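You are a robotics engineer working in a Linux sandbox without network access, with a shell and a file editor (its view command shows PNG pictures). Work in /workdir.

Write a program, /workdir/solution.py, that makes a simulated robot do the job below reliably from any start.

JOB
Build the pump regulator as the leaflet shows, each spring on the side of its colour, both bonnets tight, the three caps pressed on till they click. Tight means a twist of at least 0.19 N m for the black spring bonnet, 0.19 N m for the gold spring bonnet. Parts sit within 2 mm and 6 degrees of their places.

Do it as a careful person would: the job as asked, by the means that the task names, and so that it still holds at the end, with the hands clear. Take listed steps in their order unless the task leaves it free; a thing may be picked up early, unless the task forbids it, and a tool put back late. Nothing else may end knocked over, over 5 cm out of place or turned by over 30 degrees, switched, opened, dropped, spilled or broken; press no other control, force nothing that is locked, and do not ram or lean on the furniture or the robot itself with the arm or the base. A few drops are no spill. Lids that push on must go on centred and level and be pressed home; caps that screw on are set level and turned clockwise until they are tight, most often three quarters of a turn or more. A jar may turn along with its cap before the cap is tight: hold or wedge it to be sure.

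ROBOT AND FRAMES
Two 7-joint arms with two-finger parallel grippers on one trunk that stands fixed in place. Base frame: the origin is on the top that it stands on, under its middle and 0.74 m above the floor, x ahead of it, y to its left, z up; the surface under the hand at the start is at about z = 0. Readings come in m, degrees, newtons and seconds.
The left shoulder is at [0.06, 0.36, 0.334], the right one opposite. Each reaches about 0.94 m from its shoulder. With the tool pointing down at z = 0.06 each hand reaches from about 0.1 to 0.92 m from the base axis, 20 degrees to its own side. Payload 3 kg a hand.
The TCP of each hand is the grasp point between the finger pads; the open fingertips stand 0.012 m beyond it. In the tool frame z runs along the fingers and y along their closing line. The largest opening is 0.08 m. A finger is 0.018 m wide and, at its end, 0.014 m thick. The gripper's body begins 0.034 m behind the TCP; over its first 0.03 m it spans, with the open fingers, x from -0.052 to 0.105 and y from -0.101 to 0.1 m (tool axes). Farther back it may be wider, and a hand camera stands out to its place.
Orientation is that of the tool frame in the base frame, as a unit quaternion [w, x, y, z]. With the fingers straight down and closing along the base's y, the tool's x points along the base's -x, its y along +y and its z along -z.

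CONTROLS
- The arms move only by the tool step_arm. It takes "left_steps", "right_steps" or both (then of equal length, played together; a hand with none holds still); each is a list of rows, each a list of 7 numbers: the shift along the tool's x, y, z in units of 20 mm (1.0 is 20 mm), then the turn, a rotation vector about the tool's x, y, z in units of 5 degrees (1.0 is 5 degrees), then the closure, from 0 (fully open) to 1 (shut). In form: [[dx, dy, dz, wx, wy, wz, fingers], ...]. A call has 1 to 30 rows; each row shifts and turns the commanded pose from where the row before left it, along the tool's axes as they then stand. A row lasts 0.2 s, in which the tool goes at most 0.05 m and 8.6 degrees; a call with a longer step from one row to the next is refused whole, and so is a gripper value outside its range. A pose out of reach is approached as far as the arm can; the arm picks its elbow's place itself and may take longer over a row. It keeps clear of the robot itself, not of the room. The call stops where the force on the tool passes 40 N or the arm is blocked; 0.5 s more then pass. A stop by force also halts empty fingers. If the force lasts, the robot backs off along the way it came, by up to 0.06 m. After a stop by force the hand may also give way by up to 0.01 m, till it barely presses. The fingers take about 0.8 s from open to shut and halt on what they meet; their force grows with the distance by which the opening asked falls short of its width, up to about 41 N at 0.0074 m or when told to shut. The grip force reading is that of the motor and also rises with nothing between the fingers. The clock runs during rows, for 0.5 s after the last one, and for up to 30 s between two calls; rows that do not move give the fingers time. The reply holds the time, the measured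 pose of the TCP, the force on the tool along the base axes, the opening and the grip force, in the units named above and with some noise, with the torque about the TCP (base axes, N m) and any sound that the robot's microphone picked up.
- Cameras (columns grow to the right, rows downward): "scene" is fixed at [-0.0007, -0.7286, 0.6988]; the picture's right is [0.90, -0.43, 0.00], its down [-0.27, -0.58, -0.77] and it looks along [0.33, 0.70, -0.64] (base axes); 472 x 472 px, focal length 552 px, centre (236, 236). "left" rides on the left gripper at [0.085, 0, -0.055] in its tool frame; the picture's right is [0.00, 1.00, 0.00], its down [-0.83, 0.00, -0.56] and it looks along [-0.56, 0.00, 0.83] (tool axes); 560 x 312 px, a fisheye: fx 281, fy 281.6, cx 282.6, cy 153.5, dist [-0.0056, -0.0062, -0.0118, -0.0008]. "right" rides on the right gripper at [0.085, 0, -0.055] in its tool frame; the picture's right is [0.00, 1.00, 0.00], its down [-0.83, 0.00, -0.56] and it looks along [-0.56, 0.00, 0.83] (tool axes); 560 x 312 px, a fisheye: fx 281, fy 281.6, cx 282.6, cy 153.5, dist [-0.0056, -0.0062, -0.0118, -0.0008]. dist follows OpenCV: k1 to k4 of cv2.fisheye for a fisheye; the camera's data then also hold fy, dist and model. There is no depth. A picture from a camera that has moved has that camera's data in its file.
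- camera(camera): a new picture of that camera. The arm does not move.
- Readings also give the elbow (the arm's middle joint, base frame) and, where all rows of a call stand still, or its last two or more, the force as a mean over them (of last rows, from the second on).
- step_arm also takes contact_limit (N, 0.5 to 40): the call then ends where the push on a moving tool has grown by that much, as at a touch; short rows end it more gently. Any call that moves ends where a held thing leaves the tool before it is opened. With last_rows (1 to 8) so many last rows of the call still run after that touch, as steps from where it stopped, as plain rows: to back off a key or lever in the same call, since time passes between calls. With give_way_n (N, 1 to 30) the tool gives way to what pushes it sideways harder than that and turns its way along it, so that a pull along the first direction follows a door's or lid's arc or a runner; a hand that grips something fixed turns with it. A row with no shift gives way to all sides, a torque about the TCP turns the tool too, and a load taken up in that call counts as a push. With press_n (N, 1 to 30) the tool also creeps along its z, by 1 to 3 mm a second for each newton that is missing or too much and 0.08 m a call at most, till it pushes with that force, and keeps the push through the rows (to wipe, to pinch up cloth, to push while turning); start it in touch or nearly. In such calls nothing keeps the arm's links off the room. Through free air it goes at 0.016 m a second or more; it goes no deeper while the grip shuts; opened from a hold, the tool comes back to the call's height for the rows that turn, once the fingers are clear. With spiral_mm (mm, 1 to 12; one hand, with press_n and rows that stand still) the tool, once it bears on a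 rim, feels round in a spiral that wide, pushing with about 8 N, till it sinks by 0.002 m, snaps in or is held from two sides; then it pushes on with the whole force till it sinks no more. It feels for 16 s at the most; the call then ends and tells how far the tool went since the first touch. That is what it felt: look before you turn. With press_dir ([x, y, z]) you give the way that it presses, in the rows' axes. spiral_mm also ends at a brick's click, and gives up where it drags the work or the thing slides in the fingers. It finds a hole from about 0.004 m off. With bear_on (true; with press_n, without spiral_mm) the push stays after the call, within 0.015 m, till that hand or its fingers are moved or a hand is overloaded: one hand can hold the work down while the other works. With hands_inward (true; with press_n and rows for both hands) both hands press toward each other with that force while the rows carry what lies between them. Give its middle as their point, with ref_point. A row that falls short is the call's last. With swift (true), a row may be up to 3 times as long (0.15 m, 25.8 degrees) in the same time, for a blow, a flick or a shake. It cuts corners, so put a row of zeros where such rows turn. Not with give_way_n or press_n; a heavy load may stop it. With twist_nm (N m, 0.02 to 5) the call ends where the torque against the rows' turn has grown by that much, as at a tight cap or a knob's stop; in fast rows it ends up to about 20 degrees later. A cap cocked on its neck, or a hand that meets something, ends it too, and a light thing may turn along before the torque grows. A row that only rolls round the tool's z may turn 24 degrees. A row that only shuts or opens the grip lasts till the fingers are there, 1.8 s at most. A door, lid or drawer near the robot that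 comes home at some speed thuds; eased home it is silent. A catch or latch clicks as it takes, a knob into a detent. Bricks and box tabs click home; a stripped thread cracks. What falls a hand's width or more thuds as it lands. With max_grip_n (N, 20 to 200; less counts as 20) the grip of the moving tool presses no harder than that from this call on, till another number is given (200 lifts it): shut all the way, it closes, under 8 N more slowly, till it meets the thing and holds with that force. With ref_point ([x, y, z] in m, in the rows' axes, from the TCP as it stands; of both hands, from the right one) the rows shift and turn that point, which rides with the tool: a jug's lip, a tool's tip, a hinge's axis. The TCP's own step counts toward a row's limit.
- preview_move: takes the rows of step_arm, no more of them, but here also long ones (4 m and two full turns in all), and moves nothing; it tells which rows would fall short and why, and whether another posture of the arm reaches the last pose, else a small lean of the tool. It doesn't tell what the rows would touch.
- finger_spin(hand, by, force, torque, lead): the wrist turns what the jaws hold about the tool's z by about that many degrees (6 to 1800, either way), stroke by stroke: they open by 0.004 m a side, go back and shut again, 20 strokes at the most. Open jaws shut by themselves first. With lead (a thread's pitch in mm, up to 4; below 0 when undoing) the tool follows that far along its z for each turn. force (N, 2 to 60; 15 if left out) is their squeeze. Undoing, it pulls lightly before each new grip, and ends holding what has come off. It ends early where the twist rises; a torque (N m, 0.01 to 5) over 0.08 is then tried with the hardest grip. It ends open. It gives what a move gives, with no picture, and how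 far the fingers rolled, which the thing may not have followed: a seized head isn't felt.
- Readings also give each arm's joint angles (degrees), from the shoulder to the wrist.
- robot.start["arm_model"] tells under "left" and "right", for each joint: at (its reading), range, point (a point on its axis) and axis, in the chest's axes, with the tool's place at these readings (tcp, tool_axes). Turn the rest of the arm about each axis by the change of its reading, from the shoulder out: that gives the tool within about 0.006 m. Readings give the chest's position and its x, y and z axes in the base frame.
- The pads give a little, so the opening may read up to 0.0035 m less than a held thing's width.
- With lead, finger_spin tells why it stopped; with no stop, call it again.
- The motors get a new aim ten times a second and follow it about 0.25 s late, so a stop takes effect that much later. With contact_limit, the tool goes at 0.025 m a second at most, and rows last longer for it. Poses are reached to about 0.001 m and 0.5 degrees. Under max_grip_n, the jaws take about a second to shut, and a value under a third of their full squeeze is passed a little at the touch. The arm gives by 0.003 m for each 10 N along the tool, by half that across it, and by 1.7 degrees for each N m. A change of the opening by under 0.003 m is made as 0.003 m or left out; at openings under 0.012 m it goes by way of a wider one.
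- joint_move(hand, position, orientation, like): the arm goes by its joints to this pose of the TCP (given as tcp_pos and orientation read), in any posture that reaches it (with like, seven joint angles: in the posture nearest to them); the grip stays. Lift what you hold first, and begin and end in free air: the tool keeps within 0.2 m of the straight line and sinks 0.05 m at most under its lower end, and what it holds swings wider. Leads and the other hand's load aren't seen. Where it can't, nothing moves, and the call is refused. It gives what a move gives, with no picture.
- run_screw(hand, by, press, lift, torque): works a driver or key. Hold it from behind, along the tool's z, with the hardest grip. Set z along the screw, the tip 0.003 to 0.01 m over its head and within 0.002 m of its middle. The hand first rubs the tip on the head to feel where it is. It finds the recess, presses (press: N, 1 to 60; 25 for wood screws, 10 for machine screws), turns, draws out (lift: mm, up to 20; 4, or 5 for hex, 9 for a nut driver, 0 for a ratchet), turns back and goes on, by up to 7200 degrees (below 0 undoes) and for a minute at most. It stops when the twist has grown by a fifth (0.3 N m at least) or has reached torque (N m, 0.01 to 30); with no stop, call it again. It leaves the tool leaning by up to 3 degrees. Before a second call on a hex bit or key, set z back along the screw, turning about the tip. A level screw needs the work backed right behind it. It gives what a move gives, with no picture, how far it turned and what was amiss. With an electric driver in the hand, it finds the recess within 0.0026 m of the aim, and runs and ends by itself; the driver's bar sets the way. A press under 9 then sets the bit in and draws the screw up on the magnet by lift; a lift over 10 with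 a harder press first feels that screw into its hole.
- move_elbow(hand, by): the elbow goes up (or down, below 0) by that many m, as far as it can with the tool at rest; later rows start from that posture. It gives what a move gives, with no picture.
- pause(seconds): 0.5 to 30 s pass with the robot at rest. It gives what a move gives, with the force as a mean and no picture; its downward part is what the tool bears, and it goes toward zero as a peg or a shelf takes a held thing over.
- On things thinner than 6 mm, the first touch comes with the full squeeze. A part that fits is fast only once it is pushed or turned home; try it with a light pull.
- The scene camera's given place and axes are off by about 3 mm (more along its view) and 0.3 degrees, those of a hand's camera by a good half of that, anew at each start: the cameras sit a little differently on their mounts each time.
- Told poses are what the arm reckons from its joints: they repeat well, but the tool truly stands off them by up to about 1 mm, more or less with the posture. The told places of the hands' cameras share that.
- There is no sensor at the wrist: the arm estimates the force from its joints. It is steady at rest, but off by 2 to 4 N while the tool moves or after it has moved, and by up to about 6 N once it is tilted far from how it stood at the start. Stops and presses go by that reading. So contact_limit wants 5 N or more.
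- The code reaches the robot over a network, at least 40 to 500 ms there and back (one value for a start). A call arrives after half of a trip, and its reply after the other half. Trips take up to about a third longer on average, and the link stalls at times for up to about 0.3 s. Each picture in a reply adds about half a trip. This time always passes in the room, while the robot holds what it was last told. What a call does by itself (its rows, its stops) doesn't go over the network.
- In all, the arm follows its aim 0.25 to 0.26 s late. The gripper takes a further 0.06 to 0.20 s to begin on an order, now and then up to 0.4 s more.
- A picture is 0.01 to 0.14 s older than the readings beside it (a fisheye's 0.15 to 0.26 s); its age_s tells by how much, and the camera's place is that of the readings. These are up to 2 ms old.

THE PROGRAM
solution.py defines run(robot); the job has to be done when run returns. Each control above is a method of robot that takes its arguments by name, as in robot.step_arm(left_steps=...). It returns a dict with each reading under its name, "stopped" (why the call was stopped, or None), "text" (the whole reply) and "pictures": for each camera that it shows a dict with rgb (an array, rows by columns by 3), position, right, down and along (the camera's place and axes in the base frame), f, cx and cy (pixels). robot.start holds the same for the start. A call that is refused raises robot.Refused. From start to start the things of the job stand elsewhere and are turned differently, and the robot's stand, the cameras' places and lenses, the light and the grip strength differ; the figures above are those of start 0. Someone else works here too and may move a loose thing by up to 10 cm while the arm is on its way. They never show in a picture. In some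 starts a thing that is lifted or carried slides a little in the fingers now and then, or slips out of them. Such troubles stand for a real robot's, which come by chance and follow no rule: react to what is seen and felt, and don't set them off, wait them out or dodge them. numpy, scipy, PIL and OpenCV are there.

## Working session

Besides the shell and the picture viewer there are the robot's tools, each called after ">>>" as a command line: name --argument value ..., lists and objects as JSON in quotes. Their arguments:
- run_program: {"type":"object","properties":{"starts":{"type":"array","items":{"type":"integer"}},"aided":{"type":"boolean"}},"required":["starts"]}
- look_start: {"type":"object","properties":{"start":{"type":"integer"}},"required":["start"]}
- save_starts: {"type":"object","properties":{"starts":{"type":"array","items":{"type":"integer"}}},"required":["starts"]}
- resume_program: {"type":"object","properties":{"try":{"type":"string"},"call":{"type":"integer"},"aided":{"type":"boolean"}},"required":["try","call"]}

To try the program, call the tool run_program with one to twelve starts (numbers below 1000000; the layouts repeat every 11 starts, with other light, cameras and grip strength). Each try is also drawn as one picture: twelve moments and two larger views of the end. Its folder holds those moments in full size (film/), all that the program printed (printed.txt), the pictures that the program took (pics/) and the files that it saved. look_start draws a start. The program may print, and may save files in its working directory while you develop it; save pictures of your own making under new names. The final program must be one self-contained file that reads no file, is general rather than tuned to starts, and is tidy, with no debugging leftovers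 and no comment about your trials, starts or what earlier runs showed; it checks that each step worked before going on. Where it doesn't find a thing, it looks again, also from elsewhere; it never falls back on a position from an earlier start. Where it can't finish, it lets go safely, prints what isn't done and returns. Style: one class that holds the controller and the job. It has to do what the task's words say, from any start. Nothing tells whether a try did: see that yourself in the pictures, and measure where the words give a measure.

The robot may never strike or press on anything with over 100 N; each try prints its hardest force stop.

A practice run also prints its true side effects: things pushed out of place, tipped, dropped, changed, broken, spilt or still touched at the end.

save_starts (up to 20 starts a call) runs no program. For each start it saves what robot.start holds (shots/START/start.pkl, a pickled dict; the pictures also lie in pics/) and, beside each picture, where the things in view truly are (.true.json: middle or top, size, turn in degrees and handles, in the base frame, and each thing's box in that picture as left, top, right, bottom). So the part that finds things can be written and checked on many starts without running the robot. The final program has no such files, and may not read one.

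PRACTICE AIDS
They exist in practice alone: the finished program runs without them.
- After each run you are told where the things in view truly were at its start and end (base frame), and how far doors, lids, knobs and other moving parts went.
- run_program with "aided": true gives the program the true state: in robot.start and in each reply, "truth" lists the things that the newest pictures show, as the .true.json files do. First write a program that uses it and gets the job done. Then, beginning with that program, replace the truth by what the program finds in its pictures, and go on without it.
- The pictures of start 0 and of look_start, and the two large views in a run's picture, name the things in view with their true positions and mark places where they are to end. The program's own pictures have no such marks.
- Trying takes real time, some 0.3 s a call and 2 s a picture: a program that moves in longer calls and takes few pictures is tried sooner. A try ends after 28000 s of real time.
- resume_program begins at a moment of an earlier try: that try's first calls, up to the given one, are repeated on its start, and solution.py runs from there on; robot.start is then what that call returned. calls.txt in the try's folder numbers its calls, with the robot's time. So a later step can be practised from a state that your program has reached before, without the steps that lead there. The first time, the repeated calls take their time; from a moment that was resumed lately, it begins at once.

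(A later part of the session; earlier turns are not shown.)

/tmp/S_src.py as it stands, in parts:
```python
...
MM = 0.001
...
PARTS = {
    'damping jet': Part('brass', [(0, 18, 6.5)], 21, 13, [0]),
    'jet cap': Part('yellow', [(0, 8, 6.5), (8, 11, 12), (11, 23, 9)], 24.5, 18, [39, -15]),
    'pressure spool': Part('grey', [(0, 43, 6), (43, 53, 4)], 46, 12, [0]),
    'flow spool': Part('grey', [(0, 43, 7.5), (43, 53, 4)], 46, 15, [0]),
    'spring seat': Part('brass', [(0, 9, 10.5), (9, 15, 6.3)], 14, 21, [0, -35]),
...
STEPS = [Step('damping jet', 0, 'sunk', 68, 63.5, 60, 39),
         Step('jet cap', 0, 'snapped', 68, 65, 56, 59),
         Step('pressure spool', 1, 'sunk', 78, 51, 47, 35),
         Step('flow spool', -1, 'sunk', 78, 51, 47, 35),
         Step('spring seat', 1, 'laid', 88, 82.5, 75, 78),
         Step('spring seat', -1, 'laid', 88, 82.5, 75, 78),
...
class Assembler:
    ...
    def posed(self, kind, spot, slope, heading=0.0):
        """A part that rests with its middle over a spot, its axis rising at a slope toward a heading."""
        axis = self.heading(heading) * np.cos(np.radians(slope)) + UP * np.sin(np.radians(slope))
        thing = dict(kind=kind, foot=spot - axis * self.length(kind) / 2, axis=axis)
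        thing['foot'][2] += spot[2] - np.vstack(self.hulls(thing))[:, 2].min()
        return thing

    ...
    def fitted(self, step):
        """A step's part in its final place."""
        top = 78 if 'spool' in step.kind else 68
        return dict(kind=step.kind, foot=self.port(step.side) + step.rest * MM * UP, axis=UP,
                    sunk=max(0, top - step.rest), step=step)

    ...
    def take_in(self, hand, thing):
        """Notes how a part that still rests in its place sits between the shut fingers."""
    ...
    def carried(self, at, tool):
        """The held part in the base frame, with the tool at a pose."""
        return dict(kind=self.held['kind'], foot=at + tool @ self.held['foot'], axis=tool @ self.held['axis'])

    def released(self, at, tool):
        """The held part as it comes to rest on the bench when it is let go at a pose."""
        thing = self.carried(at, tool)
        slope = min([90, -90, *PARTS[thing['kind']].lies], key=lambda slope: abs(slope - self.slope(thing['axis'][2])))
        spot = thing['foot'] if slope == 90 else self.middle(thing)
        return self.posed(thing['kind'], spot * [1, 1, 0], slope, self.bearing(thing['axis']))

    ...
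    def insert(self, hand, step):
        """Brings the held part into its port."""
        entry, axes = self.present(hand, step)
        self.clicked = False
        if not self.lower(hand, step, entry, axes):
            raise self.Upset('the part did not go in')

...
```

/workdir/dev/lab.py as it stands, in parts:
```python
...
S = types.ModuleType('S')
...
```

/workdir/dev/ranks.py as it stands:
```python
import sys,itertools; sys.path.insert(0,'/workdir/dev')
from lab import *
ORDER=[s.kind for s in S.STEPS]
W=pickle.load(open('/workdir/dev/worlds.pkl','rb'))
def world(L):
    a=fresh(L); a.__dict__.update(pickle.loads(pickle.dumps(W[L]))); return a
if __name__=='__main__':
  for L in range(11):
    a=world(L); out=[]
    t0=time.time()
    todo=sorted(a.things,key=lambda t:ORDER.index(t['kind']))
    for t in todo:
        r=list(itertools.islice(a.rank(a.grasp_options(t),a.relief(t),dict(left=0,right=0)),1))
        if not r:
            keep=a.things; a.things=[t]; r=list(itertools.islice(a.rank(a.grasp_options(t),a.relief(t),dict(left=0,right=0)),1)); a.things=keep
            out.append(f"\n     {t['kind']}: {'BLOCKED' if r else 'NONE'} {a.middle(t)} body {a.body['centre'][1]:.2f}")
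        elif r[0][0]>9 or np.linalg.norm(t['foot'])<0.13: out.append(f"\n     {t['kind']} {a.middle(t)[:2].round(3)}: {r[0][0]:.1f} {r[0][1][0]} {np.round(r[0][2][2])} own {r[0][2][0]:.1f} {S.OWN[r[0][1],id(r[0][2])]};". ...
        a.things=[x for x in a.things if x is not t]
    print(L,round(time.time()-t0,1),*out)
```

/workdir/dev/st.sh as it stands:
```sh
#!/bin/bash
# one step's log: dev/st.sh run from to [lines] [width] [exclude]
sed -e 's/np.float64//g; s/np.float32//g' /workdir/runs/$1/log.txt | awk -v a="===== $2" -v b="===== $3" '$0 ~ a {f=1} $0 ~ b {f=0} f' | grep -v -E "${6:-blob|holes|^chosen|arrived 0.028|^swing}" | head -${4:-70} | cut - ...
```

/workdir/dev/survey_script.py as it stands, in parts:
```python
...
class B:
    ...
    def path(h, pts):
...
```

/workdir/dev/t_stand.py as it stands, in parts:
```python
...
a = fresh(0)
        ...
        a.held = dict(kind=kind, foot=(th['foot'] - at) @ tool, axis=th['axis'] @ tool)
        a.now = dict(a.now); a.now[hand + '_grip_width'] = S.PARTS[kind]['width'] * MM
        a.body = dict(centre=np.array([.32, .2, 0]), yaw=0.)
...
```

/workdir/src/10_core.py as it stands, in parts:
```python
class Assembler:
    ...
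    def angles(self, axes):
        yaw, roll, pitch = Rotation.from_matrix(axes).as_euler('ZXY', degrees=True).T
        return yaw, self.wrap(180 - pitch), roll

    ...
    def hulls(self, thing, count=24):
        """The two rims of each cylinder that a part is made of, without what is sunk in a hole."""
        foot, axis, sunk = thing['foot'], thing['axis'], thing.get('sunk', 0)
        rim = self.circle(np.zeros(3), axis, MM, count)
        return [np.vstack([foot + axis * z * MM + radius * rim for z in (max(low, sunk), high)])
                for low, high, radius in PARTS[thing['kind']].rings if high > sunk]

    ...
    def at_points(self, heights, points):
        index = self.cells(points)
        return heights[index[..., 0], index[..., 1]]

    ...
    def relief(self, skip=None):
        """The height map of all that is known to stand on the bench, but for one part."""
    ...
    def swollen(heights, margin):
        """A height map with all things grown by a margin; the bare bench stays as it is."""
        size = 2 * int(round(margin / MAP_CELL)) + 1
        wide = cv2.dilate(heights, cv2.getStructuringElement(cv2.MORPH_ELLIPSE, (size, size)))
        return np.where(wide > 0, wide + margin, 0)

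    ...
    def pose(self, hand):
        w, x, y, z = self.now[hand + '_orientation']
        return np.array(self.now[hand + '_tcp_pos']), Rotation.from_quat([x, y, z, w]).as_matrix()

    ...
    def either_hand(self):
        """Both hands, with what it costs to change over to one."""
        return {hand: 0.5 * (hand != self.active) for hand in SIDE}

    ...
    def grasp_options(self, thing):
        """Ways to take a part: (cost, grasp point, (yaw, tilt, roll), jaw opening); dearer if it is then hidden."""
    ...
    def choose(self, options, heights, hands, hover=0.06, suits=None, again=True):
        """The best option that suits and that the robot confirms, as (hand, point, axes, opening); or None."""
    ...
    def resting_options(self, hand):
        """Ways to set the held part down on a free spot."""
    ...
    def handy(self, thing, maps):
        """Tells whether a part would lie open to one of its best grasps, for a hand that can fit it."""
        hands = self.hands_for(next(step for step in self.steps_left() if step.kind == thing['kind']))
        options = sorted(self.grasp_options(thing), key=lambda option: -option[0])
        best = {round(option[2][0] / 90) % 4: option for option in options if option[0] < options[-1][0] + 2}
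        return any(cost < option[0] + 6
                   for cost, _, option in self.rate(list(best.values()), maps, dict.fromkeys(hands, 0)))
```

```bash
cd /workdir && python3 dev/sum.py 038; dev/st.sh 038_start73 "spring seat" "zzz" 90 200
```

```text
## 038_start66 L0 end 1316.9 cal [0.77, 0.78] press ['23', '23', '23'] spin [1481, 1682] pecks {}
   low {'sits guide': 0.39, 'sits bonnet': 0.49}
    black spring bonnet 1 : set-3.1, FORCE spin 40, the bonnet is not tight yet
    gold spring bonnet -1 : set1.9, lies a little otherwise, set1.1
    red tamper cap 1 : slid -1.9
## 038_start67 L1 end 1214.9 cal [0.77, 0.76] press ['16', '16', '16'] spin [1397, 1395] pecks {}
   low {'sits guide': 0.43, 'shows guide': 0.48}
    gold spring bonnet -1 : set-0.4, something has been moved, LR, set0.2
## 038_start71 L5 end 1724.3 cal [0.77, 0.77] press ['16', '30', '16'] spin [1393, 1396] pecks {}
   low {'sits guide': 0.39}
    damping jet 0 : something has been moved, LR, set-0.0, LOST, has slipped out, LR, LOST, has slipped out, LR, set0.4, something has been moved, LR, LOST, has slipped out, LR, set-0.2, lies a little otherwise, set0.7
    spring guide -1 : set-0.2, LOST, has slipped out, LR, set0.3, lies a little otherwise, set0.7
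    black spring bonnet 1 : set-0.2, LOST, has slipped out, LR
    gold spring bonnet -1 : lies a little otherwise, set0.7
## 038_start72 L6 end 1332.4 cal [0.74, 0.75] press ['23', '23'] spin [1395, 1391] pecks {}
   low {'sits seat': 0.41, 'sits guide': 0.43, 'sits bonnet': 0.47}
    spring guide 1 : set-0.0, something has been moved, LR
    gold spring bonnet -1 : set-0.1, set20.6
## 038_start73 L7 end 1063.4 cal [0.76, 0.74] press ['16'] spin [] pecks {}
   low {}
    damping jet 0 : something has been moved, LR
    spring seat 1 : LOST, has slipped out, LR, set-0.2
    spring seat -1 : set-0.8, lies a little otherwise, set-0.0, set-0.0, set0.2, set-0.1, set-0.0, set-0.3, set0.1, set-0.5, set-0.0, set0.1, set-0.6, set-0.1, set0.2, lies a little otherwise, set0.3, set-0.2, set-0.1, set-0.0, set0.2, lies a little otherwise, set-0.2, set-0.6
    PRINTED: Not done (the spring seat could not be fitted: the part has to be set down first): spring seat, red regulator spring, green regulator spring, spring guide, spring guide, black spring bonnet, gold spring bonnet, red tamper cap, green tamper cap
## 038_start74 L8 end 1218.8 cal [0.76, 0.76] press ['16', '23', '23'] spin [1396, 1396] pecks {}
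   low {'sits guide': 0.37, 'sits bonnet': 0.46}
    gold spring bonnet -1 : set-0.0, lies a little otherwise, set0.5
## 038_start75 L9 end 1450.9 cal [0.75, 0.77] press ['16', '16', '23'] spin [1397, 1402] pecks {}
   low {'sits spool': 0.49, 'sits guide': 0.4}
    spring guide -1 : TOUCH, the grasp missed, LR, set0.2
## 038_start76 L10 end 1170.2 cal [0.73, 0.74] press ['23', '16', '16'] spin [1622, 1631] pecks {}
   low {'sits guide': 0.38, 'sits bonnet': 0.47}
    black spring bonnet 1 : set-0.5, lies a little otherwise, set0.7
## 038_start77 L0 end 1365.6 cal [0.74, 0.74] press ['23', '16', '16'] spin [1462, 1395] pecks {'red regulator spring 1': 2}
   low {'sits guide': 0.41}
    gold spring bonnet -1 : set0.2, lies a little otherwise, set-0.6
## 038_start78 L1 end 1225.8 cal [0.76, 0.77] press ['23', '16', '23'] spin [1396, 1395] pecks {}
   low {'sits guide': 0.3}
    gold spring bonnet -1 : set-0.5, lies a little otherwise, set-0.4, FORCE peck 40
## 038_start79 L2 end 1504.7 cal [0.75, 0.74] press ['23', '23'] spin [1395, 1391] pecks {}
   low {'sits guide': 0.34, 'shows guide': 0.49}
    jet cap 0 : something has been moved, LR, LOST, has slipped out, LR, set3.0, lies a little otherwise
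    green tamper cap -1 : LOST, has slipped out, LR, SURVEY, set0.2
## 038_start80 L3 end 1463.1 cal [0.74, 0.76] press ['16', '16', '23'] spin [1495, 1621] pecks {}
   low {'sits guide': 0.47, 'sits bonnet': 0.43}
    spring seat 1 : lies a little otherwise
    black spring bonnet 1 : TRAVEL miss 0.0279 stopped in row 30 (left hand): the arm was blocked; the co, the hand did not get there, set1.2
    gold spring bonnet -1 : set0.1, lies a little otherwise, set-2.8
===== spring seat 1 395.2
  try 9.1 right [0.4194 0.3979 0.0162] [60 18  0] 0.037000000000000005 ((0.016), (0.0), 19)
travel right [0.4194 0.3979 0.0762] [60. 18.  0.] top 0.126 miss 0.0017 None [54.6, 68.6, 18.4, 54.6, -25.7, 41.9, 15.7]
  [pic 46 view_from_above t=400.4]
   confirm spring seat fit 0.95 seen 0.96 edges 0.78 [ 0.5 -0.6  0. ]
         truth spring seat upright [0.42   0.3973 0.0075] err [ 1.   1.3 -0.5] tilt 0 age 0
   flip 0.78 0.58
  [pic 47 pick t=403.6]
   confirm spring seat fit 0.97 seen 0.97 edges 0.77 [0.1 0.2 0. ]
         truth spring seat upright [0.42   0.3976 0.0075] err [ 1.   1.6 -0.5] tilt 0 age 0
   flip 0.77 0.46
   arrived 0.0 [-0.1 -0.1 -0.3]
   shut [0.4197 0.3976 0.0157] F [-0.3 -1.   2.6] T [0.11, 0.09, -0.09] w 0.02 24.9 None t 406.5
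  try 8.0 right [ 0.3501 -0.07    0.0157] [180.  18.   0.] 0.036000000000000004 ((0.016), (0.0), 25)
LOST spring seat [0.3959 0.0483 0.0664] stopped in row 17 (right hand): the held thing left the tool; the commanded pose is now the measured one
UPSET the part has slipped out
look round [0.3959 0.0483 0.0664]
travel right [ 0.44 -0.44  0.36] [-0.  0.  0.] top 0.36 miss 0.0009 None [-138.2, 43.6, 134.8, 141.9, -30.5, 74.3, 14.7]
  try 3.4 right [0.3659 0.0483 0.14  ] [0 0 0] 0.08 ((0.016), (0.0), 34)
travel right [0.3659 0.0483 0.14  ] [-0.  0.  0.] top 0.36 miss 0.0014 None [19.6, 14.6, 32.5, 135.1, -14.2, 33.5, 63.2]
  [pic 48 look_round t=431.4]
  try 3.4 right [0.4109 0.0223 0.14  ] [120   0   0] 0.08 ((0.016), (0.0), 36)
travel right [0.4109 0.0223 0.14  ] [120.   0.   0.] top 0.14 miss 0.0004 None [-5.1, 21.3, 51.2, 132.5, -28.4, 37.0, -52.8]
  [pic 49 look_round t=436.9]
travel right [ 0.44 -0.44  0.36] [-0.  0.  0.] top 0.36 miss 0.001 None [-47.4, -34.8, 31.2, 143.2, 18.7, 68.6, -27.8]
  try 3.6 right [0.4359 0.1176 0.14  ] [240   0   0] 0.08 ((0.016), (0.0), 17)
travel right [0.4359 0.1176 0.14  ] [-120.    0.    0.] top 0.36 miss 0.0028 None [29.1, 26.8, 23.7, 114.4, -15.4, 41.9, -178.2]
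  [pic 50 look_round t=456.0]
   flip 0.74 0.35
         truth red regulator spring upright [0.4294 0.022  0.018 ] err [ 1.4 -0.   0. ] tilt 0 age 0
         truth red tamper cap upright [0.4013 0.3462 0.009 ] err [0.3 1.2 0. ] tilt 0 age 0
         truth green tamper cap upright [0.4121 0.1545 0.009 ] err [1.1 0.5 0. ] tilt 0 age 0
         truth green regulator spring upright [0.2609 0.1751 0.018 ] err [-0.1  1.1  0. ] tilt 0 age 0
         truth gold spring bonnet lying [0.0844 0.1562 0.0194] err [-2.6  1.2  0.4] tilt 89 age 0
         truth spring seat upright [0.2415 0.0851 0.0075] err [-0.5  0.1 -0.5] tilt 0 age 0
         truth black spring bonnet lying [ 0.1325 -0.0657  0.0174] err [-0.5  1.3  0.4] tilt 89 age 0
         truth spring guide upright [ 0.3123 -0.1727  0.0105] err [ 0.3  0.3 -0.5] tilt 0 age 0
         truth spring guide upright [0.1817 0.0497 0.0105] err [-1.3 -0.3 -0.5] tilt 0 age 0
         truth spring seat inverted [0.4066 0.0475 0.0075] err [ 0.6  0.5 -0.5] tilt 180 age 0
  try 10.0 right [0.2415 0.0851 0.0167] [170 -26   0] 0.037000000000000005 ((0.016), (0.0), 31)
travel right [0.2415 0.0851 0.0767] [170. -26.   0.] top 0.142 miss 0.0007 None [72.8, 18.6, -1.6, 137.9, -54.8, 31.4, -49.2]
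  [pic 51 view_from_above t=462.7]
   confirm spring seat fit 0.98 seen 0.98 edges 0.83 [-0.2  0.4  0. ]
         truth spring seat upright [0.2412 0.0855 0.0075] err [-0.8  0.5 -0.5] tilt 0 age 0
   flip 0.83 0.83
  [pic 52 pick t=467.3]
   confirm spring seat fit 0.99 seen 0.98 edges 0.83 [-0.1 -0.3  0. ]
         truth spring seat upright [0.2411 0.0852 0.0075] err [-0.9  0.2 -0.5] tilt 0 age 0
   flip 0.83 0.8
   arrived 0.0 [ 0.7  0.3 -0.8]
   shut [0.2418 0.0854 0.0159] F [-1.6 -1.   1.3] T [0.25, -0.05, 0.01] w 0.02 24.7 None t 470.4
  try 5.2 right [0.1744 0.1397 0.0159] [ 30. -26.   0.] 0.036000000000000004 ((0.016), (0.0), 51)
travel right [0.1744 0.1397 0.0509] [ 30. -26.  -0.] top 0.091 miss 0.0007 None [71.2, 31.1, 1.5, 118.7, 20.7, 51.4, 26.5]
   arrived 0.01 [-0.1  0.5 -0.2]
   arrived -0.006 [0.1 0.2 5.8]
   set down -0.2 [0.1745 0.1399 0.0157] F [ 1.  -1.8  2.2] T [0.34, -0.11, -0.36] w 0.02 25.7 stopped in row 9 (right hand): the force on the tool changed by as much as was asked; the commanded pose n
  try 3.4 right [0.1751 0.1403 0.014 ] [0 0 0] 0.037000000000000005 ((0.016), (0.0), 36)
travel right [0.1751 0.1403 0.074 ] [-0.  0.  0.] top 0.076 miss 0.0007 None [88.6, 22.1, -10.5, 134.0, 9.2, 24.6, 70.8]
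  [pic 53 view_from_above t=490.4]
   confirm spring seat fit 0.98 seen 0.97 edges 0.82 [-0.3 -0.1  0. ]
         truth spring seat upright [0.1748 0.1402 0.0075] err [ 0.8  0.2 -0.5] tilt 0 age 0
   flip 0.82 0.81
  [pic 54 pick t=494.7]
      review spring guide 0.16 fit 0.68 seen 0.75 [ 3. -1.  0.]
   confirm spring seat fit 0.98 seen 0.96 edges 0.79 [0.1 0.1 0. ]
         truth spring seat upright [0.1749 0.1403 0.0075] err [ 0.9  0.3 -0.5] tilt 0 age 0
   flip 0.79 0.49
   arrived 0.0 [ 0.2  0.6 -0. ]
   shut [0.175  0.1409 0.0139] F [ 0.  -0.8  1.4] T [0.21, 0.01, -0.01] w 0.02 25.0 None t 497.6
  try 4.7 right [0.3205 0.1782 0.1049] [0. 0. 0.] 0.032 ((0.016), (0.0), 51)
travel right [0.3205 0.1782 0.1299] [-0.  0.  0.] top 0.13 miss 0.0009 None [77.2, 25.3, -13.3, 117.0, 9.4, 38.5, 57.5]
  [pic 55 present t=503.4]
   sits spring seat 0.8 [-0.   0.7  0.6] w 0.02 0.02
         truth spring seat upright [0.3204 0.1778 0.1229] err [ 0.4 -0.2 -0.1] tilt 1 age 0
   peck (0, 0) sunk 9.8 of 5.5 [0.3211 0.1787 0.0921] F [ 0.2 -0.9  1.3] T [0.21, -0.15, -0.02] w 0.02 24.8 stopped in row 9 (right hand): the force on the tool changed by as much as was asked; the co
  [pic 56 finish t=511.4]
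   shows spring seat 0.83 [(0.84)]
===== spring seat -1 511.4
  try 16.7 right [0.4066 0.0475 0.0195] [130   0   0] 0.037000000000000005 ((0.016), (0.0), 40)
travel right [0.4066 0.0475 0.0795] [130.   0.   0.] top 0.129 miss 0.0008 None [44.6, 23.2, 4.7, 130.1, -4.9, 26.8, -76.8]
  [pic 57 view_from_above t=518.1]
   confirm spring seat fit 0.98 seen 0.85 edges 0.69 [-0.5  0.6  0. ]
         truth spring seat inverted [0.406  0.0481 0.0075] err [ 0.   1.1 -0.5] tilt 180 age 0
   flip 0.69 0.65
  [pic 58 pick t=521.2]
   confirm spring seat fit 1.0 seen 0.67 edges 0.6 [-0.1  0.   0. ]
         truth spring seat inverted [0.4059 0.0481 0.0075] err [-0.1  1.1 -0.5] tilt 180 age 0
   flip 0.6 0.5
   arrived 0.0 [0.1 0.2 0. ]
   shut [0.406  0.0483 0.0194] F [-0.3 -0.8  1.5] T [0.41, -0.05, -0.09] w 0.02 24.8 None t 524.1
```

```bash
cd /workdir && dev/st.sh 038_start73 "spring seat -1" "zzz" 75 200 "blob|holes|^chosen|arrived|^swing|pic |confirm|^travel"
```

```text
===== spring seat -1 511.4
  try 16.7 right [0.4066 0.0475 0.0195] [130   0   0] 0.037000000000000005 ((0.016), (0.0), 40)
         truth spring seat inverted [0.406  0.0481 0.0075] err [ 0.   1.1 -0.5] tilt 180 age 0
   flip 0.69 0.65
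         truth spring seat inverted [0.4059 0.0481 0.0075] err [-0.1  1.1 -0.5] tilt 180 age 0
   flip 0.6 0.5
   shut [0.406  0.0483 0.0194] F [-0.3 -0.8  1.5] T [0.41, -0.05, -0.09] w 0.02 24.8 None t 524.1
  try 6.2 right [ 0.3232 -0.1003  0.0168] [ 30. -52.   0.] 0.036000000000000004 ((0.016), (0.0), 46)
   set down -0.8 [ 0.3244 -0.1     0.016 ] F [ 1.5 -0.6  1.4] T [0.31, 0.04, -0.22] w 0.02 24.9 stopped in row 10 (right hand): the force on the tool changed by as much as was asked; the commanded pos
  try 16.9 left [ 0.3162 -0.1048  0.014 ] [-60.   0.   0.] 0.028999999999999998 ((0.016), (0.5), 39)
         truth spring seat lying [ 0.3158 -0.1079  0.0095] err [-0.2 -0.9  0.5] tilt 133 age 0
UPSET the part lies a little otherwise
  try 16.4 left [ 0.3158 -0.1079  0.014 ] [-68.   0.   0.] 0.028999999999999998 ((0.016), (0.0), 40)
   elbow [43.1, 25.0, 16.8, 129.9, -16.0, 27.0, 4.7] 561.6
         truth spring seat lying [ 0.3157 -0.1078  0.0095] err [-0.3 -0.8  0.5] tilt 133 age 0
         truth spring seat lying [ 0.3159 -0.1081  0.0095] err [-0.1 -1.1  0.5] tilt 133 age 0
   shut [ 0.3165 -0.1077  0.0139] F [-0.1 -0.1 -0.1] T [0.08, 0.08, 0.2] w 0.02 25.4 None t 571.4
  try 4.3 left [ 0.3155 -0.1055  0.0139] [210.   0.   0.] 0.036000000000000004 ((0.016), (0.0), 39)
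   elbow [36.8, 29.6, 21.8, 128.9, -25.4, 25.4, -70.8] 577.9
   set down -0.0 [ 0.3153 -0.1052  0.0139] F [0.9 0.  0.6] T [0.06, 0.09, 0.12] w 0.02 25.1 stopped in row 9 (left hand): the force on the tool changed by as much as was asked; the commanded pose now 
  try 16.4 left [ 0.3148 -0.1047  0.014 ] [210.   0.   0.] 0.028999999999999998 ((0.016), (0.0), 39)
         truth spring seat lying [ 0.3142 -0.1034  0.0095] err [-0.8 -0.4  0.5] tilt 133 age 0
         truth spring seat lying [ 0.3139 -0.1036  0.0095] err [-1.1 -0.6  0.5] tilt 133 age 0
   shut [ 0.3145 -0.1036  0.0139] F [ 0.2 -0.5  0. ] T [0.21, 0.11, 0.25] w 0.0203 24.7 None t 597.5
  try 4.3 left [ 0.3154 -0.1051  0.0139] [210.  -3.   0.] 0.036000000000000004 ((0.016), (0.0), 39)
   set down -0.0 [ 0.3159 -0.1052  0.0139] F [1.3 0.4 0.1] T [-0.1, 0.14, 0.07] w 0.02 25.0 stopped in row 9 (left hand): the force on the tool changed by as much as was asked; the commanded pose now 
  try 16.4 left [ 0.3155 -0.1051  0.014 ] [207.   0.   0.] 0.028999999999999998 ((0.016), (0.0), 39)
   elbow [43.8, 24.6, 15.9, 130.3, -14.7, 26.8, -81.1] 611.2
         truth spring seat lying [ 0.3147 -0.1034  0.0095] err [-0.3 -0.4  0.5] tilt 133 age 0
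         truth spring seat lying [ 0.3144 -0.1037  0.0095] err [-0.6 -0.7  0.5] tilt 133 age 0
   shut [ 0.3148 -0.104   0.0145] F [ 0.9 -0.4 -0.1] T [0.12, 0.17, 0.15] w 0.02 24.6 None t 621.6
  try 4.3 left [ 0.3154 -0.1053  0.0145] [210.   0.   0.] 0.036000000000000004 ((0.016), (0.0), 39)
   set down 0.2 [ 0.3158 -0.1054  0.0147] F [-0.6 -0.4 -0.3] T [0.07, 0.13, 0.2] w 0.02 25.1 stopped in row 9 (left hand): the force on the tool changed by as much as was asked; the commanded pose now
  try 16.4 left [ 0.3154 -0.1051  0.014 ] [210.   0.   0.] 0.028999999999999998 ((0.016), (0.0), 39)
         truth spring seat lying [ 0.3148 -0.1036  0.0095] err [-1.2 -0.6  0.5] tilt 133 age 0
         truth spring seat lying [ 0.3146 -0.1038  0.0095] err [-1.4 -0.8  0.5] tilt 133 age 0
   shut [ 0.314  -0.1039  0.014 ] F [ 0.5 -0.7  0.4] T [0.16, 0.28, 0.08] w 0.0203 25.3 None t 644.3
  try 4.3 left [ 0.3147 -0.1045  0.014 ] [150.   0.   0.] 0.0363 ((0.016), (0.0), 39)
   elbow [44.2, 28.2, 15.0, 129.7, -17.9, 23.8, -135.7] 650.5
   set down -0.1 [ 0.3143 -0.1043  0.0139] F [-0.5 -0.1  0.4] T [0.09, 0.17, 0.1] w 0.0203 24.3 stopped in row 9 (left hand): the force on the tool changed by as much as was asked; the commanded pose 
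  try 16.4 left [ 0.3146 -0.1048  0.014 ] [150.   0.   0.] 0.028999999999999998 ((0.016), (0.0), 39)
         truth spring seat lying [ 0.3156 -0.1032  0.0095] err [-1.4 -0.2  0.5] tilt 133 age 0
         truth spring seat lying [ 0.3152 -0.1032  0.0095] err [-1.8 -0.2  0.5] tilt 133 age 0
   shut [ 0.3155 -0.1034  0.0143] F [ 0.  -0.1  0.6] T [0.09, 0.1, 0.08] w 0.0203 24.9 None t 670.3
  try 4.3 left [ 0.3157 -0.1046  0.0142] [210.   5.   0.] 0.0363 ((0.016), (0.0), 39)
   set down -0.0 [ 0.3159 -0.1045  0.0142] F [ 2.8 -1.3 -2.3] T [0.24, 0.44, 0.29] w 0.02 25.0 stopped in row 11 (left hand): the force on the tool changed by as much as was asked; the commanded pose 
  try 16.4 left [ 0.3152 -0.1049  0.014 ] [214.   0.   0.] 0.028999999999999998 ((0.016), (0.0), 39)
         truth spring seat lying [ 0.314  -0.103   0.0095] err [-1.  -0.   0.5] tilt 133 age 0
         truth spring seat lying [ 0.3137 -0.1033  0.0095] err [-1.3 -0.3  0.5] tilt 133 age 0
   shut [ 0.314  -0.1029  0.0141] F [-1.  -1.7  0.6] T [0.14, -0.07, 0.25] w 0.0203 25.2 None t 694.0
  try 4.3 left [ 0.3151 -0.1047  0.0141] [210.  -2.   0.] 0.036000000000000004 ((0.016), (0.0), 39)
   set down -0.3 [ 0.3149 -0.1045  0.0138] F [ 0.2 -1.5 -0.5] T [0.22, 0.05, 0.08] w 0.02 25.1 stopped in row 10 (left hand): the force on the tool changed by as much as was asked; the commanded pose 
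  try 16.4 left [ 0.3148 -0.1048  0.014 ] [208.   0.   0.] 0.028999999999999998 ((0.016), (0.0), 39)
         truth spring seat lying [ 0.3144 -0.1026  0.0095] err [-0.6 -0.6  0.5] tilt 133 age 0
         truth spring seat lying [ 0.3142 -0.1029  0.0095] err [-0.8 -0.9  0.5] tilt 133 age 0
   shut [ 0.3145 -0.1028  0.0148] F [0.3 0.9 2.3] T [0.1, 0.18, 0.19] w 0.02 24.9 None t 717.2
  try 4.3 left [ 0.3151 -0.1051  0.0148] [210.  -3.   0.] 0.036000000000000004 ((0.016), (0.0), 39)
   set down 0.1 [ 0.3151 -0.1048  0.0149] F [ 2.2 -0.5  0.1] T [0.14, 0.24, 0.18] w 0.02 24.6 stopped in row 9 (left hand): the force on the tool changed by as much as was asked; the commanded pose no
  try 16.4 left [ 0.315  -0.1047  0.014 ] [208.   0.   0.] 0.028999999999999998 ((0.016), (0.0), 39)
         truth spring seat lying [ 0.3146 -0.1029  0.0095] err [-1.4 -0.9  0.5] tilt 133 age 0
         truth spring seat lying [ 0.3143 -0.1032  0.0095] err [-1.7 -1.2  0.5] tilt 133 age 0
   shut [ 0.3149 -0.1032  0.0147] F [-0.1  0.7  0.4] T [-0.08, 0.3, 0.14] w 0.0203 25.1 None t 739.9
  try 4.3 left [ 0.3149 -0.1047  0.0147] [30. -6.  0.] 0.0363 ((0.016), (0.0), 34)
   set down -0.5 [ 0.3147 -0.1047  0.0142] F [ 0.6  0.  -0.9] T [0.07, 0.19, 0.17] w 0.0203 25.4 stopped in row 10 (left hand): the force on the tool changed by as much as was asked; the commanded pos
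  try 16.4 left [ 0.3148 -0.105   0.014 ] [-155.    0.    0.] 0.028999999999999998 ((0.016), (0.0), 39)
         truth spring seat lying [ 0.3128 -0.107   0.0095] err [-1.2 -0.   0.5] tilt 133 age 0
         truth spring seat lying [ 0.3125 -0.1071  0.0095] err [-1.5 -0.1  0.5] tilt 133 age 0
   shut [ 0.3127 -0.1073  0.0138] F [1.5 1.  0.7] T [-0.07, 0.26, 0.24] w 0.02 25.2 None t 771.5
  try 4.3 left [ 0.3152 -0.1052  0.0138] [210.   0.   0.] 0.036000000000000004 ((0.016), (0.0), 39)
   set down -0.0 [ 0.3153 -0.1062  0.0138] F [1.3 0.4 0.4] T [0.14, 0.37, 0.2] w 0.02 24.7 stopped in row 10 (left hand): the force on the tool changed by as much as was asked; the commanded pose now 
  try 16.4 left [ 0.3152 -0.1061  0.014 ] [-150.    0.    0.] 0.028999999999999998 ((0.016), (0.0), 39)
         truth spring seat lying [ 0.3159 -0.106   0.0095] err [-1.1 -0.   0.5] tilt 133 age 0
         truth spring seat lying [ 0.3157 -0.1062  0.0095] err [-1.3 -0.2  0.5] tilt 133 age 0
   shut [ 0.3162 -0.107   0.0143] F [-0.1  0.1  0.6] T [-0.06, 0.07, 0.05] w 0.02 24.7 None t 794.0
  try 4.3 left [ 0.3155 -0.1058  0.0143] [210.   0.   0.] 0.036000000000000004 ((0.016), (0.0), 39)
```

```bash
cd /workdir && grep -E "spin|twist|peck|=====.*bonnet" runs/038_start76/log.txt | tail -14 | cut -c1-260; echo; grep -E "spin|twist|peck|=====.*bonnet|UPSET" runs/038_start66/log.txt | tail -22 | cut -c1-260; echo;  grep -E "spin|twist|peck|=====.*bonnet" runs/038_start74/log.txt | tail -14 | cut -c1-260
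```

```text
===== black spring bonnet 1 619.3
   peck (0, 0) sunk 56.1 of 51.0 [0.3197 0.1288 0.1396] F [ 0.7 -0.4 -3.3] T [0.01, 0.03, -0.01] w 0.0348 41.3 stopped in row 4 (left hand): the force on the tool changed by as much as was asked; the commanded pose now lies on the row's line, as far along as t
   spin 720.0 [0.3191 0.1281 0.1373] F [ 0.  -0.2 -1.3] T [0.03, -0.02, -0.03] w 0.0537 0.0 None t 788.0
   spin 720.0 [0.3196 0.1282 0.1336] F [-0.7  0.8 -0.7] T [-0.22, -0.03, -0.11] w 0.0532 0.1 None t 840.9
   spin 182.0 [0.3193 0.1282 0.1321] F [ 2.  -0.8 -0.6] T [0.06, 0.08, -0.03] w 0.0528 0.0 the twist at the wrist rose to the torque asked for t 868.0
   twist [0.3193 0.1281 0.1321] F [ 1.6 -0.8 -1.4] T [0.07, 0.03, -0.3] w 0.035 40.9 stopped in row 3 (left hand): the torque grew by the amount asked; the commanded pose is now the measured one t 870.6
===== gold spring bonnet -1 872.9
   peck (0, 0) sunk 58.8 of 51.0 [0.3191 0.0322 0.1377] F [-0.3  0.6 -3.2] T [-0.17, -0.08, -0.07] w 0.0383 41.8 stopped in row 3 (left hand): the force on the tool changed by as much as was asked; the commanded pose now lies on the row's line, as far along as
   spin 720.0 [0.3199 0.0323 0.1415] F [-0.6  0.4 -1.1] T [-0.09, -0.18, -0.05] w 0.0587 0.1 None t 979.3
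   spin 720.0 [0.3197 0.0322 0.1378] F [1.3 0.5 0.5] T [-0.03, 0.14, 0.04] w 0.0587 0.0 None t 1032.6
   spin 191.0 [0.3197 0.0323 0.1369] F [ 0.7 -1.1 -1. ] T [0.1, -0.06, -0.03] w 0.0587 0.1 the twist at the wrist rose to the torque asked for t 1059.2
   twist [0.3197 0.0322 0.1369] F [ 0.4  0.2 -1.2] T [0.01, -0.09, -0.18] w 0.0387 40.9 stopped in row 3 (left hand): the torque grew by the amount asked; the commanded pose is now the measured one t 1061.8
   peck (0, 0) sunk 10.6 of 6.5 [0.3201 0.1274 0.1577] F [1.7 0.  1.8] T [0.06, 0.21, 0.05] w 0.02 40.7 stopped in row 9 (right hand): the force on the tool changed by as much as was asked; the commanded pose now lies on the row's line, as far along as the too
   peck (0, 0) sunk 10.5 of 6.5 [0.3198 0.0324 0.1576] F [-0.2  0.5 -0.4] T [-0.08, -0.13, -0.02] w 0.0238 40.9 stopped in row 10 (left hand): the force on the tool changed by as much as was asked; the commanded pose now lies on the row's line, as far along as

   peck (0, 0) sunk 9.9 of 5.5 [ 0.3209 -0.1177  0.0926] F [ 0.7 -1.1  1.7] T [0.19, 0.16, -0.01] w 0.0199 40.5 stopped in row 9 (right hand): the force on the tool changed by as much as was asked; the commanded pose now lies on the row's line, as far along as
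   peck (0, 0) sunk 6.5 of 2.8 [ 0.3161 -0.0226  0.1164] F [-1.4  0.2  0.2] T [0.13, -0.17, 0.09] w 0.0196 40.6 stopped in row 7 (left hand): the force on the tool changed by as much as was asked; the commanded pose now lies on the row's line, as far along as 
   peck (0, 0) sunk 6.2 of 2.8 [ 0.3212 -0.118   0.1167] F [-1.1 -0.9  1.4] T [0.0, 0.01, -0.01] w 0.0196 40.8 stopped in row 7 (right hand): the force on the tool changed by as much as was asked; the commanded pose now lies on the row's line, as far along as 
   peck (0, 0) sunk 12.6 of 6.5 [ 0.3204 -0.0227  0.1358] F [-0.8  0.3  0.5] T [-0.03, 0.0, -0.08] w 0.0196 41.4 stopped in row 10 (right hand): the force on the tool changed by as much as was asked; the commanded pose now lies on the row's line, as far along 
   peck (0, 0) sunk 11.9 of 6.5 [ 0.3208 -0.1175  0.136 ] F [-0.8 -0.3  0.4] T [0.17, -0.14, 0.05] w 0.0192 41.4 stopped in row 10 (right hand): the force on the tool changed by as much as was asked; the commanded pose now lies on the row's line, as far along 
===== black spring bonnet 1 691.7
   peck (0, 0) sunk 55.6 of 51.0 [ 0.3198 -0.0216  0.1408] F [-0.3 -1.4 -2.1] T [0.16, -0.01, -0.08] w 0.035 40.9 stopped in row 2 (right hand): the force on the tool changed by as much as was asked; the commanded pose now lies on the row's line, as far along 
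   spin 720.0 [ 0.3203 -0.0221  0.1365] F [0.9 0.1 0.1] T [-0.09, -0.02, 0.08] w 0.0539 0.0 None t 839.7
   spin 720.0 [ 0.3204 -0.022   0.1328] F [-1.5 -0.5 -0.3] T [0.12, -0.22, 0.0] w 0.0539 0.0 None t 892.9
   spin 40.0 [ 0.32   -0.0218  0.1331] F [-2.6 -3.   1.7] T [0.04, -0.27, -0.05] w 0.0343 19.3 the force on the tool passed its limit at 40 N (the readings are from after the stop); the commanded pose is now the measured one t 905.0
UPSET the bonnet is not tight yet
   spin 1.0 [ 0.3203 -0.022   0.1335] F [-1.8  0.5 -1. ] T [-0.05, -0.28, -0.01] w 0.0532 0.1 the twist at the wrist rose to the torque asked for t 946.6
   twist [ 0.3203 -0.022   0.1335] F [-1.4  0.7 -0.9] T [-0.03, -0.25, -0.19] w 0.0343 41.7 stopped in row 3 (left hand): the torque grew by the amount asked; the commanded pose is now the measured one t 949.5
===== gold spring bonnet -1 952.0
UPSET the part lies a little otherwise
   peck (0, 0) sunk 57.9 of 51.0 [ 0.3193 -0.1185  0.138 ] F [-0.5  4.1 -3.2] T [0.33, 0.02, -0.01] w 0.0388 40.6 stopped in row 4 (left hand): the force on the tool changed by as much as was asked; the commanded pose now lies on the row's line, as far along a
   spin 720.0 [ 0.3198 -0.1182  0.1375] F [-0.5  0.4 -0.2] T [0.02, -0.13, -0.04] w 0.0598 0.1 None t 1102.3
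   spin 720.0 [ 0.3204 -0.1178  0.1353] F [-0.8  0.5  0.1] T [0.09, -0.12, -0.05] w 0.0592 0.0 None t 1157.0
   spin 242.0 [ 0.3193 -0.1176  0.1351] F [-1.  -0.4  0.4] T [0.07, -0.2, -0.05] w 0.0588 0.0 the twist at the wrist rose to the torque asked for t 1184.8
   twist [ 0.3194 -0.1177  0.1351] F [-1.  -0.6  0.3] T [0.19, -0.34, -0.24] w 0.0385 40.8 stopped in row 3 (left hand): the torque grew by the amount asked; the commanded pose is now the measured one t 1187.7
   peck (0, 0) sunk 1.6 of 6.5 [ 0.3203 -0.0216  0.1682] F [-0.4 -0.6  1.4] T [0.05, -0.12, 0.13] w 0.0199 41.5 stopped in row 6 (right hand): the force on the tool changed by as much as was asked; the commanded pose now lies on the row's line, as far along as
   peck (0, 0) sunk 1.4 of 6.5 [ 0.3202 -0.1187  0.168 ] F [-0.2  0.  -0.9] T [0.09, -0.06, 0.03] w 0.0234 41.3 stopped in row 5 (left hand): the force on the tool changed by as much as was asked; the commanded pose now lies on the row's line, as far along as 

   peck (0, 0) sunk 12.3 of 6.5 [0.3206 0.0777 0.1354] F [-0.7 -0.1  1.3] T [0.15, -0.1, -0.05] w 0.0199 24.7 stopped in row 10 (right hand): the force on the tool changed by as much as was asked; the commanded pose now lies on the row's line, as far along as 
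   peck (0, 0) sunk 12.1 of 6.5 [ 0.32   -0.0198  0.1361] F [-1.2  2.4 -1.5] T [-0.03, -0.1, -0.02] w 0.0199 24.8 stopped in row 10 (left hand): the force on the tool changed by as much as was asked; the commanded pose now lies on the row's line, as far along 
===== black spring bonnet 1 685.4
   peck (0, 0) sunk 58.8 of 51.0 [0.3206 0.0772 0.1375] F [-1.   0.9 -2. ] T [0.01, -0.01, 0.06] w 0.0351 25.0 stopped in row 3 (right hand): the force on the tool changed by as much as was asked; the commanded pose now lies on the row's line, as far along as 
   spin 720.0 [0.32   0.0773 0.134 ] F [-0.4 -0.5  0.2] T [0.26, 0.06, -0.19] w 0.0538 0.0 None t 817.4
   spin 676.0 [0.3212 0.0787 0.1314] F [1.4 0.  0.7] T [0.03, 0.0, -0.14] w 0.0534 0.0 the twist at the wrist rose to the torque asked for t 877.7
   twist [0.3212 0.0787 0.1314] F [1.  0.5 0.9] T [-0.12, 0.13, -0.35] w 0.0343 25.1 stopped in row 3 (right hand): the torque grew by the amount asked; the commanded pose is now the measured one t 880.8
===== gold spring bonnet -1 883.5
   peck (0, 0) sunk 58.5 of 51.0 [ 0.3204 -0.0185  0.1374] F [ 0.5  0.5 -1.3] T [-0.12, 0.29, -0.17] w 0.0382 24.7 stopped in row 3 (right hand): the force on the tool changed by as much as was asked; the commanded pose now lies on the row's line, as far along
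   spin 720.0 [ 0.3201 -0.0186  0.1347] F [0.5 0.4 1.4] T [0.05, 0.3, -0.16] w 0.0581 0.0 None t 1047.8
   spin 676.0 [ 0.3204 -0.0187  0.1318] F [0.1 0.9 0. ] T [-0.2, 0.16, -0.21] w 0.0589 0.2 the twist at the wrist rose to the torque asked for t 1108.1
   twist [ 0.3204 -0.0187  0.1319] F [-0.4  1.3 -0.2] T [-0.21, 0.12, -0.41] w 0.039 24.3 stopped in row 3 (right hand): the torque grew by the amount asked; the commanded pose is now the measured one t 1110.7
   peck (0, 0) sunk 10.4 of 6.5 [0.3209 0.0775 0.1568] F [-0.5  0.   1.9] T [-0.03, 0.09, -0.19] w 0.0203 24.8 stopped in row 10 (right hand): the force on the tool changed by as much as was asked; the commanded pose now lies on the row's line, as far along as
   peck (0, 0) sunk 2.3 of 6.5 [ 0.3208 -0.0185  0.1657] F [ 1.1  1.6 -0.8] T [0.1, 0.09, 0.07] w 0.0238 25.3 stopped in row 6 (left hand): the force on the tool changed by as much as was asked; the commanded pose now lies on the row's line, as far along as th
```

```bash
cd /workdir && cat /tmp/ed.py; cat dev/t_stand.py | head -40; cat > dev/t_right.py <<'EOF'
"""Simulates pick / set down until each part is upright, for every way of resting."""
import sys,itertools; sys.path.insert(0,'/workdir/dev')
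from ranks import *
from multiprocessing import Pool
def put(a,hand,at,R,w):
    q=Rotation.from_matrix(R).as_quat(); a.now=dict(a.now)
    a.now[hand+'_tcp_pos']=at; a.now[hand+'_orientation']=[q[3],*q[:3]]; a.now[hand+'_grip_width']=w
def sim(job):
    kind,slope,seed=job
    rng=np.random.default_rng(seed); L=seed%11; a=world(L)
    k=[s.kind for s in S.STEPS].index(kind)
    a.things=[t for t in a.things if ORDER.index(t['kind'])>k]
    a.things+=[a.fitted(s) for s in S.STEPS[:k]]
    free=a.swollen(np.maximum(a.relief(),a.own),0.03)
    while True:
        spot=np.array([rng.uniform(0.15,0.5),rng.uniform(-0.4,0.45),0])
        if a.at_points(free,spot)==0: break
    t=a.posed(kind,spot,slope,rng.uniform(0,360)); a.things.append(t)
    a.use=lambda hand: setattr(a,'active',hand); a.reachable=lambda *x: True; a.route=lambda *x: []
    out=[]
    for n in range(6):
        g=a.choose(a.grasp_options(t),a.relief(t),a.either_hand())
        if not g: return job,out+['NONE']
        hand,p,R,o=g
        put(a,hand,p,R,np.ptp(np.vstack(a.hulls(t))@R[:,1])); a.take_in(hand,t)
        lean=90-a.slope(-a.held['axis'][2]); step=S.STEPS[k]
        if lean<(3 if step.fitting=='screwed' else 11.5) and a.held['foot'][2]>(S.PARTS[kind].grip-3)*MM: return job,out
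        h=a.relief(); maps=[a.swollen(h,m) for m in S.MARGINS]
        f=a.choose(a.resting_options(hand),h,{hand:0},0.035,lambda *pose:a.handy(a.released(*pose),maps)) or a.choose(a.resting_options(hand),h,{hand:0},0.035)
        if not f: return job,out+['NOROOM']
        c=a.carried(f[1],f[2]); t=a.released(f[1],f[2]); a.held=None; a.things.append(t)
        out.append('%d>%d:%d(%d)'%(round(a.angles(R)[1]),round(a.angles(f[2])[1]),round(a.slope(t['axis'][2])),round(a.slope(c['axis'][2]))))
    return job,out+['LOOP']
if __name__=='__main__':
    kinds=[k for k in S.PARTS if len(sys.argv)<3 or sys.argv[2] in k]
    jobs=[(k,s,seed) for k in kinds for s in [*S.PARTS[k].lies,*([-90] if S.PARTS[k].rings[-1][1]<30 and 'jet'!=k[-3:] else [])] for seed in range(int(sys.argv[1]))]
    with Pool(os.cpu_count()) as p:
        res=p.map(sim,jobs)
    for key,g in itertools.groupby(res,key=lambda r:r[0][:2]):
        print(key,' | '.join(' '.join(o) for _,o in g))
EOF
nproc; time python3 dev/t_right.py 4
```

```text
def sub(path, old, new, count=1):
    p = '/workdir/src/' + path
    s = open(p).read()
    assert s.count(old) >= 1, (path, old[:80], 'not found')
    assert count != 1 or s.count(old) == 1, (path, old[:80], s.count(old))
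    open(p, 'w').write(s.replace(old, new))
def between(path, start, end, new):
    p = '/workdir/src/' + path
    s = open(p).read()
    assert s.count(start) == 1, (start, s.count(start))
    i = s.index(start); j = s.index(end, i + 1) if end else len(s)
    open(p, 'w').write(s[:i] + new + s[j:])
from lab import *
a = fresh(0)
for kind in S.PARTS:
    th = a.posed(kind, np.array([0.4, -0.2, 0]), 20)
    t0 = time.time(); opts = a.grasp_options(th); t1 = time.time()
    maps = [a.swollen(a.relief(), m) for m in S.MARGINS]
    out = []
    for cost, hand, o in a.rank(opts, a.relief()):
        at, tool = o[1], a.frame(*o[2])
        a.held = dict(kind=kind, foot=(th['foot'] - at) @ tool, axis=th['axis'] @ tool)
        a.now = dict(a.now); a.now[hand + '_grip_width'] = S.PARTS[kind]['width'] * MM
        a.body = dict(centre=np.array([.32, .2, 0]), yaw=0.)
        r = a.resting_options(hand)[0]
        ax = a.frame(*r[2]) @ a.held['axis']
        out.append('%.1f/%.1f %s -> tilt %.0f askew %.0f' % (cost, o[0], np.round(o[2][1:]), r[2][1], np.degrees(np.arccos(ax[2]))))
        a.held = None; a.body = None
        if len(out) == 3: break
    print(kind[:14], 'rise %.0f' % np.degrees(np.arcsin(th['axis'][2])), 'safe %.0f' % a.safe_slant(kind), '%.2fs' % (t1 - t0), ' | '.join(out))
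2
('damping jet', 0) -50>-50:0(0) 33>-53:90(86) | -50>36:90(86) | 20>-56:90(76) | -10>-10:0(0) 33>-53:90(86)
('jet cap', 39)  | -39>12:90(90) | -20>31:90(90) | -20>32:90(81)
('jet cap', -15) -56>16:39(33) -33>18:90(90) | -50>40:90(76) | -20>34:39(39) -20>31:90(90) | -10>-4:-15(-15) 33>-60:90(79)
('jet cap', -90) -48>27:-15(-15) 33>-60:90(79) | -48>27:-15(-15) 33>-60:90(79) | 33>-42:-15(-15) 33>-60:90(79) | 0>-56:-15(-34) 33>-60:90(79)
('pressure spool', 0) -50>-50:0(0) -45>45:90(90) | -45>45:90(90) | 27>-63:90(90) | -10>-10:0(0) -45>45:90(90)
('flow spool', 0) -50>-50:0(0) -45>45:90(90) | -45>45:90(90) | 27>-63:90(90) | -10>-10:0(0) -45>45:90(90)
('spring seat', 0) -56>-56:0(0) -50>36:90(86) | -50>36:90(86) | 33>-54:90(87) | 20>-56:90(76)
('spring seat', -35) -50>-4:0(0) 33>-53:90(86) | -20>-19:-35(-35) 0>0:-35(-35) 0>0:-35(-35) 0>0:-35(-35) 0>0:-35(-35) 0>0:-35(-35) LOOP | 0>0:-35(-35) 0>0:-35(-35) 0>0:-35(-35) 0>0:-35(-35) 0>0:-35(-35) 0>0:-35(-35) LOOP | -10>-9:-35(-35) 0>0:-35(-35) 0>0:-35(-35) 0>0:-35(-35) 0>0:-35(-35) 0>0:-35(-35) LOOP
('spring seat', -90) -48>36:0(-6) 33>-53:90(86) | -48>7:-35(-35) 10>9:-35(-35) 0>0:-35(-35) 0>0:-35(-35) 0>0:-35(-35) 0>0:-35(-35) LOOP | 33>-22:-35(-35) 0>0:-35(-35) 0>0:-35(-35) 0>0:-35(-35) 0>0:-35(-35) 0>0:-35(-35) LOOP | -48>7:-35(-35) 0>0:-35(-35) 0>0:-35(-35) 0>0:-35(-35) 0>0:-35(-35) 0>0:-35(-35) LOOP
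('red regulator spring', 0) -56>-56:0(0) 33>-57:90(90) | 33>-57:90(90) | 33>-57:90(90) | 20>-61:90(81)
('green regulator spring', 0) -56>-56:0(0) 33>-57:90(90) | 33>-57:90(90) | 33>-57:90(90) | 20>-61:90(81)
('spring guide', 21) -50>20:90(85) | -39>30:90(90) | 33>-36:90(87) | 20>-49:90(87)
('spring guide', -90) -48>36:21(-6) -39>30:90(90) | -48>32:21(-10) -39>30:90(87) | 33>-34:21(-23) -39>30:90(90) | 33>-34:21(-23) -39>30:90(87)
('black spring bonnet', 1) -50>39:90(90) | -39>50:90(90) | 33>-56:90(90) | 20>-69:90(90)
('gold spring bonnet', 1) -50>39:90(90) | -39>50:90(90) | 33>-56:90(90) | 20>-69:90(90)
('red tamper cap', 0) -56>-56:0(0) -50>36:90(86) | -50>36:90(86) | 33>-54:90(87) | 20>-56:90(76)
('red tamper cap', -90) -48>36:0(-6) -50>36:90(86) | -48>32:0(-10) 33>-53:90(86) | 33>-34:0(-22) -50>36:90(86) | 33>-34:0(-22) 33>-53:90(86)
('green tamper cap', 0) -56>-56:0(0) -50>36:90(86) | -50>36:90(86) | 33>-54:90(87) | 20>-56:90(76)
('green tamper cap', -90) -48>37:0(-5) -50>36:90(86) | -48>36:0(-6) 33>-53:90(87) | 33>-44:0(-13) 33>-53:90(86) | 33>-44:0(-13) 20>-56:90(76)
real	2m1.227s
user	3m54.393s
sys	0m1.914s
```

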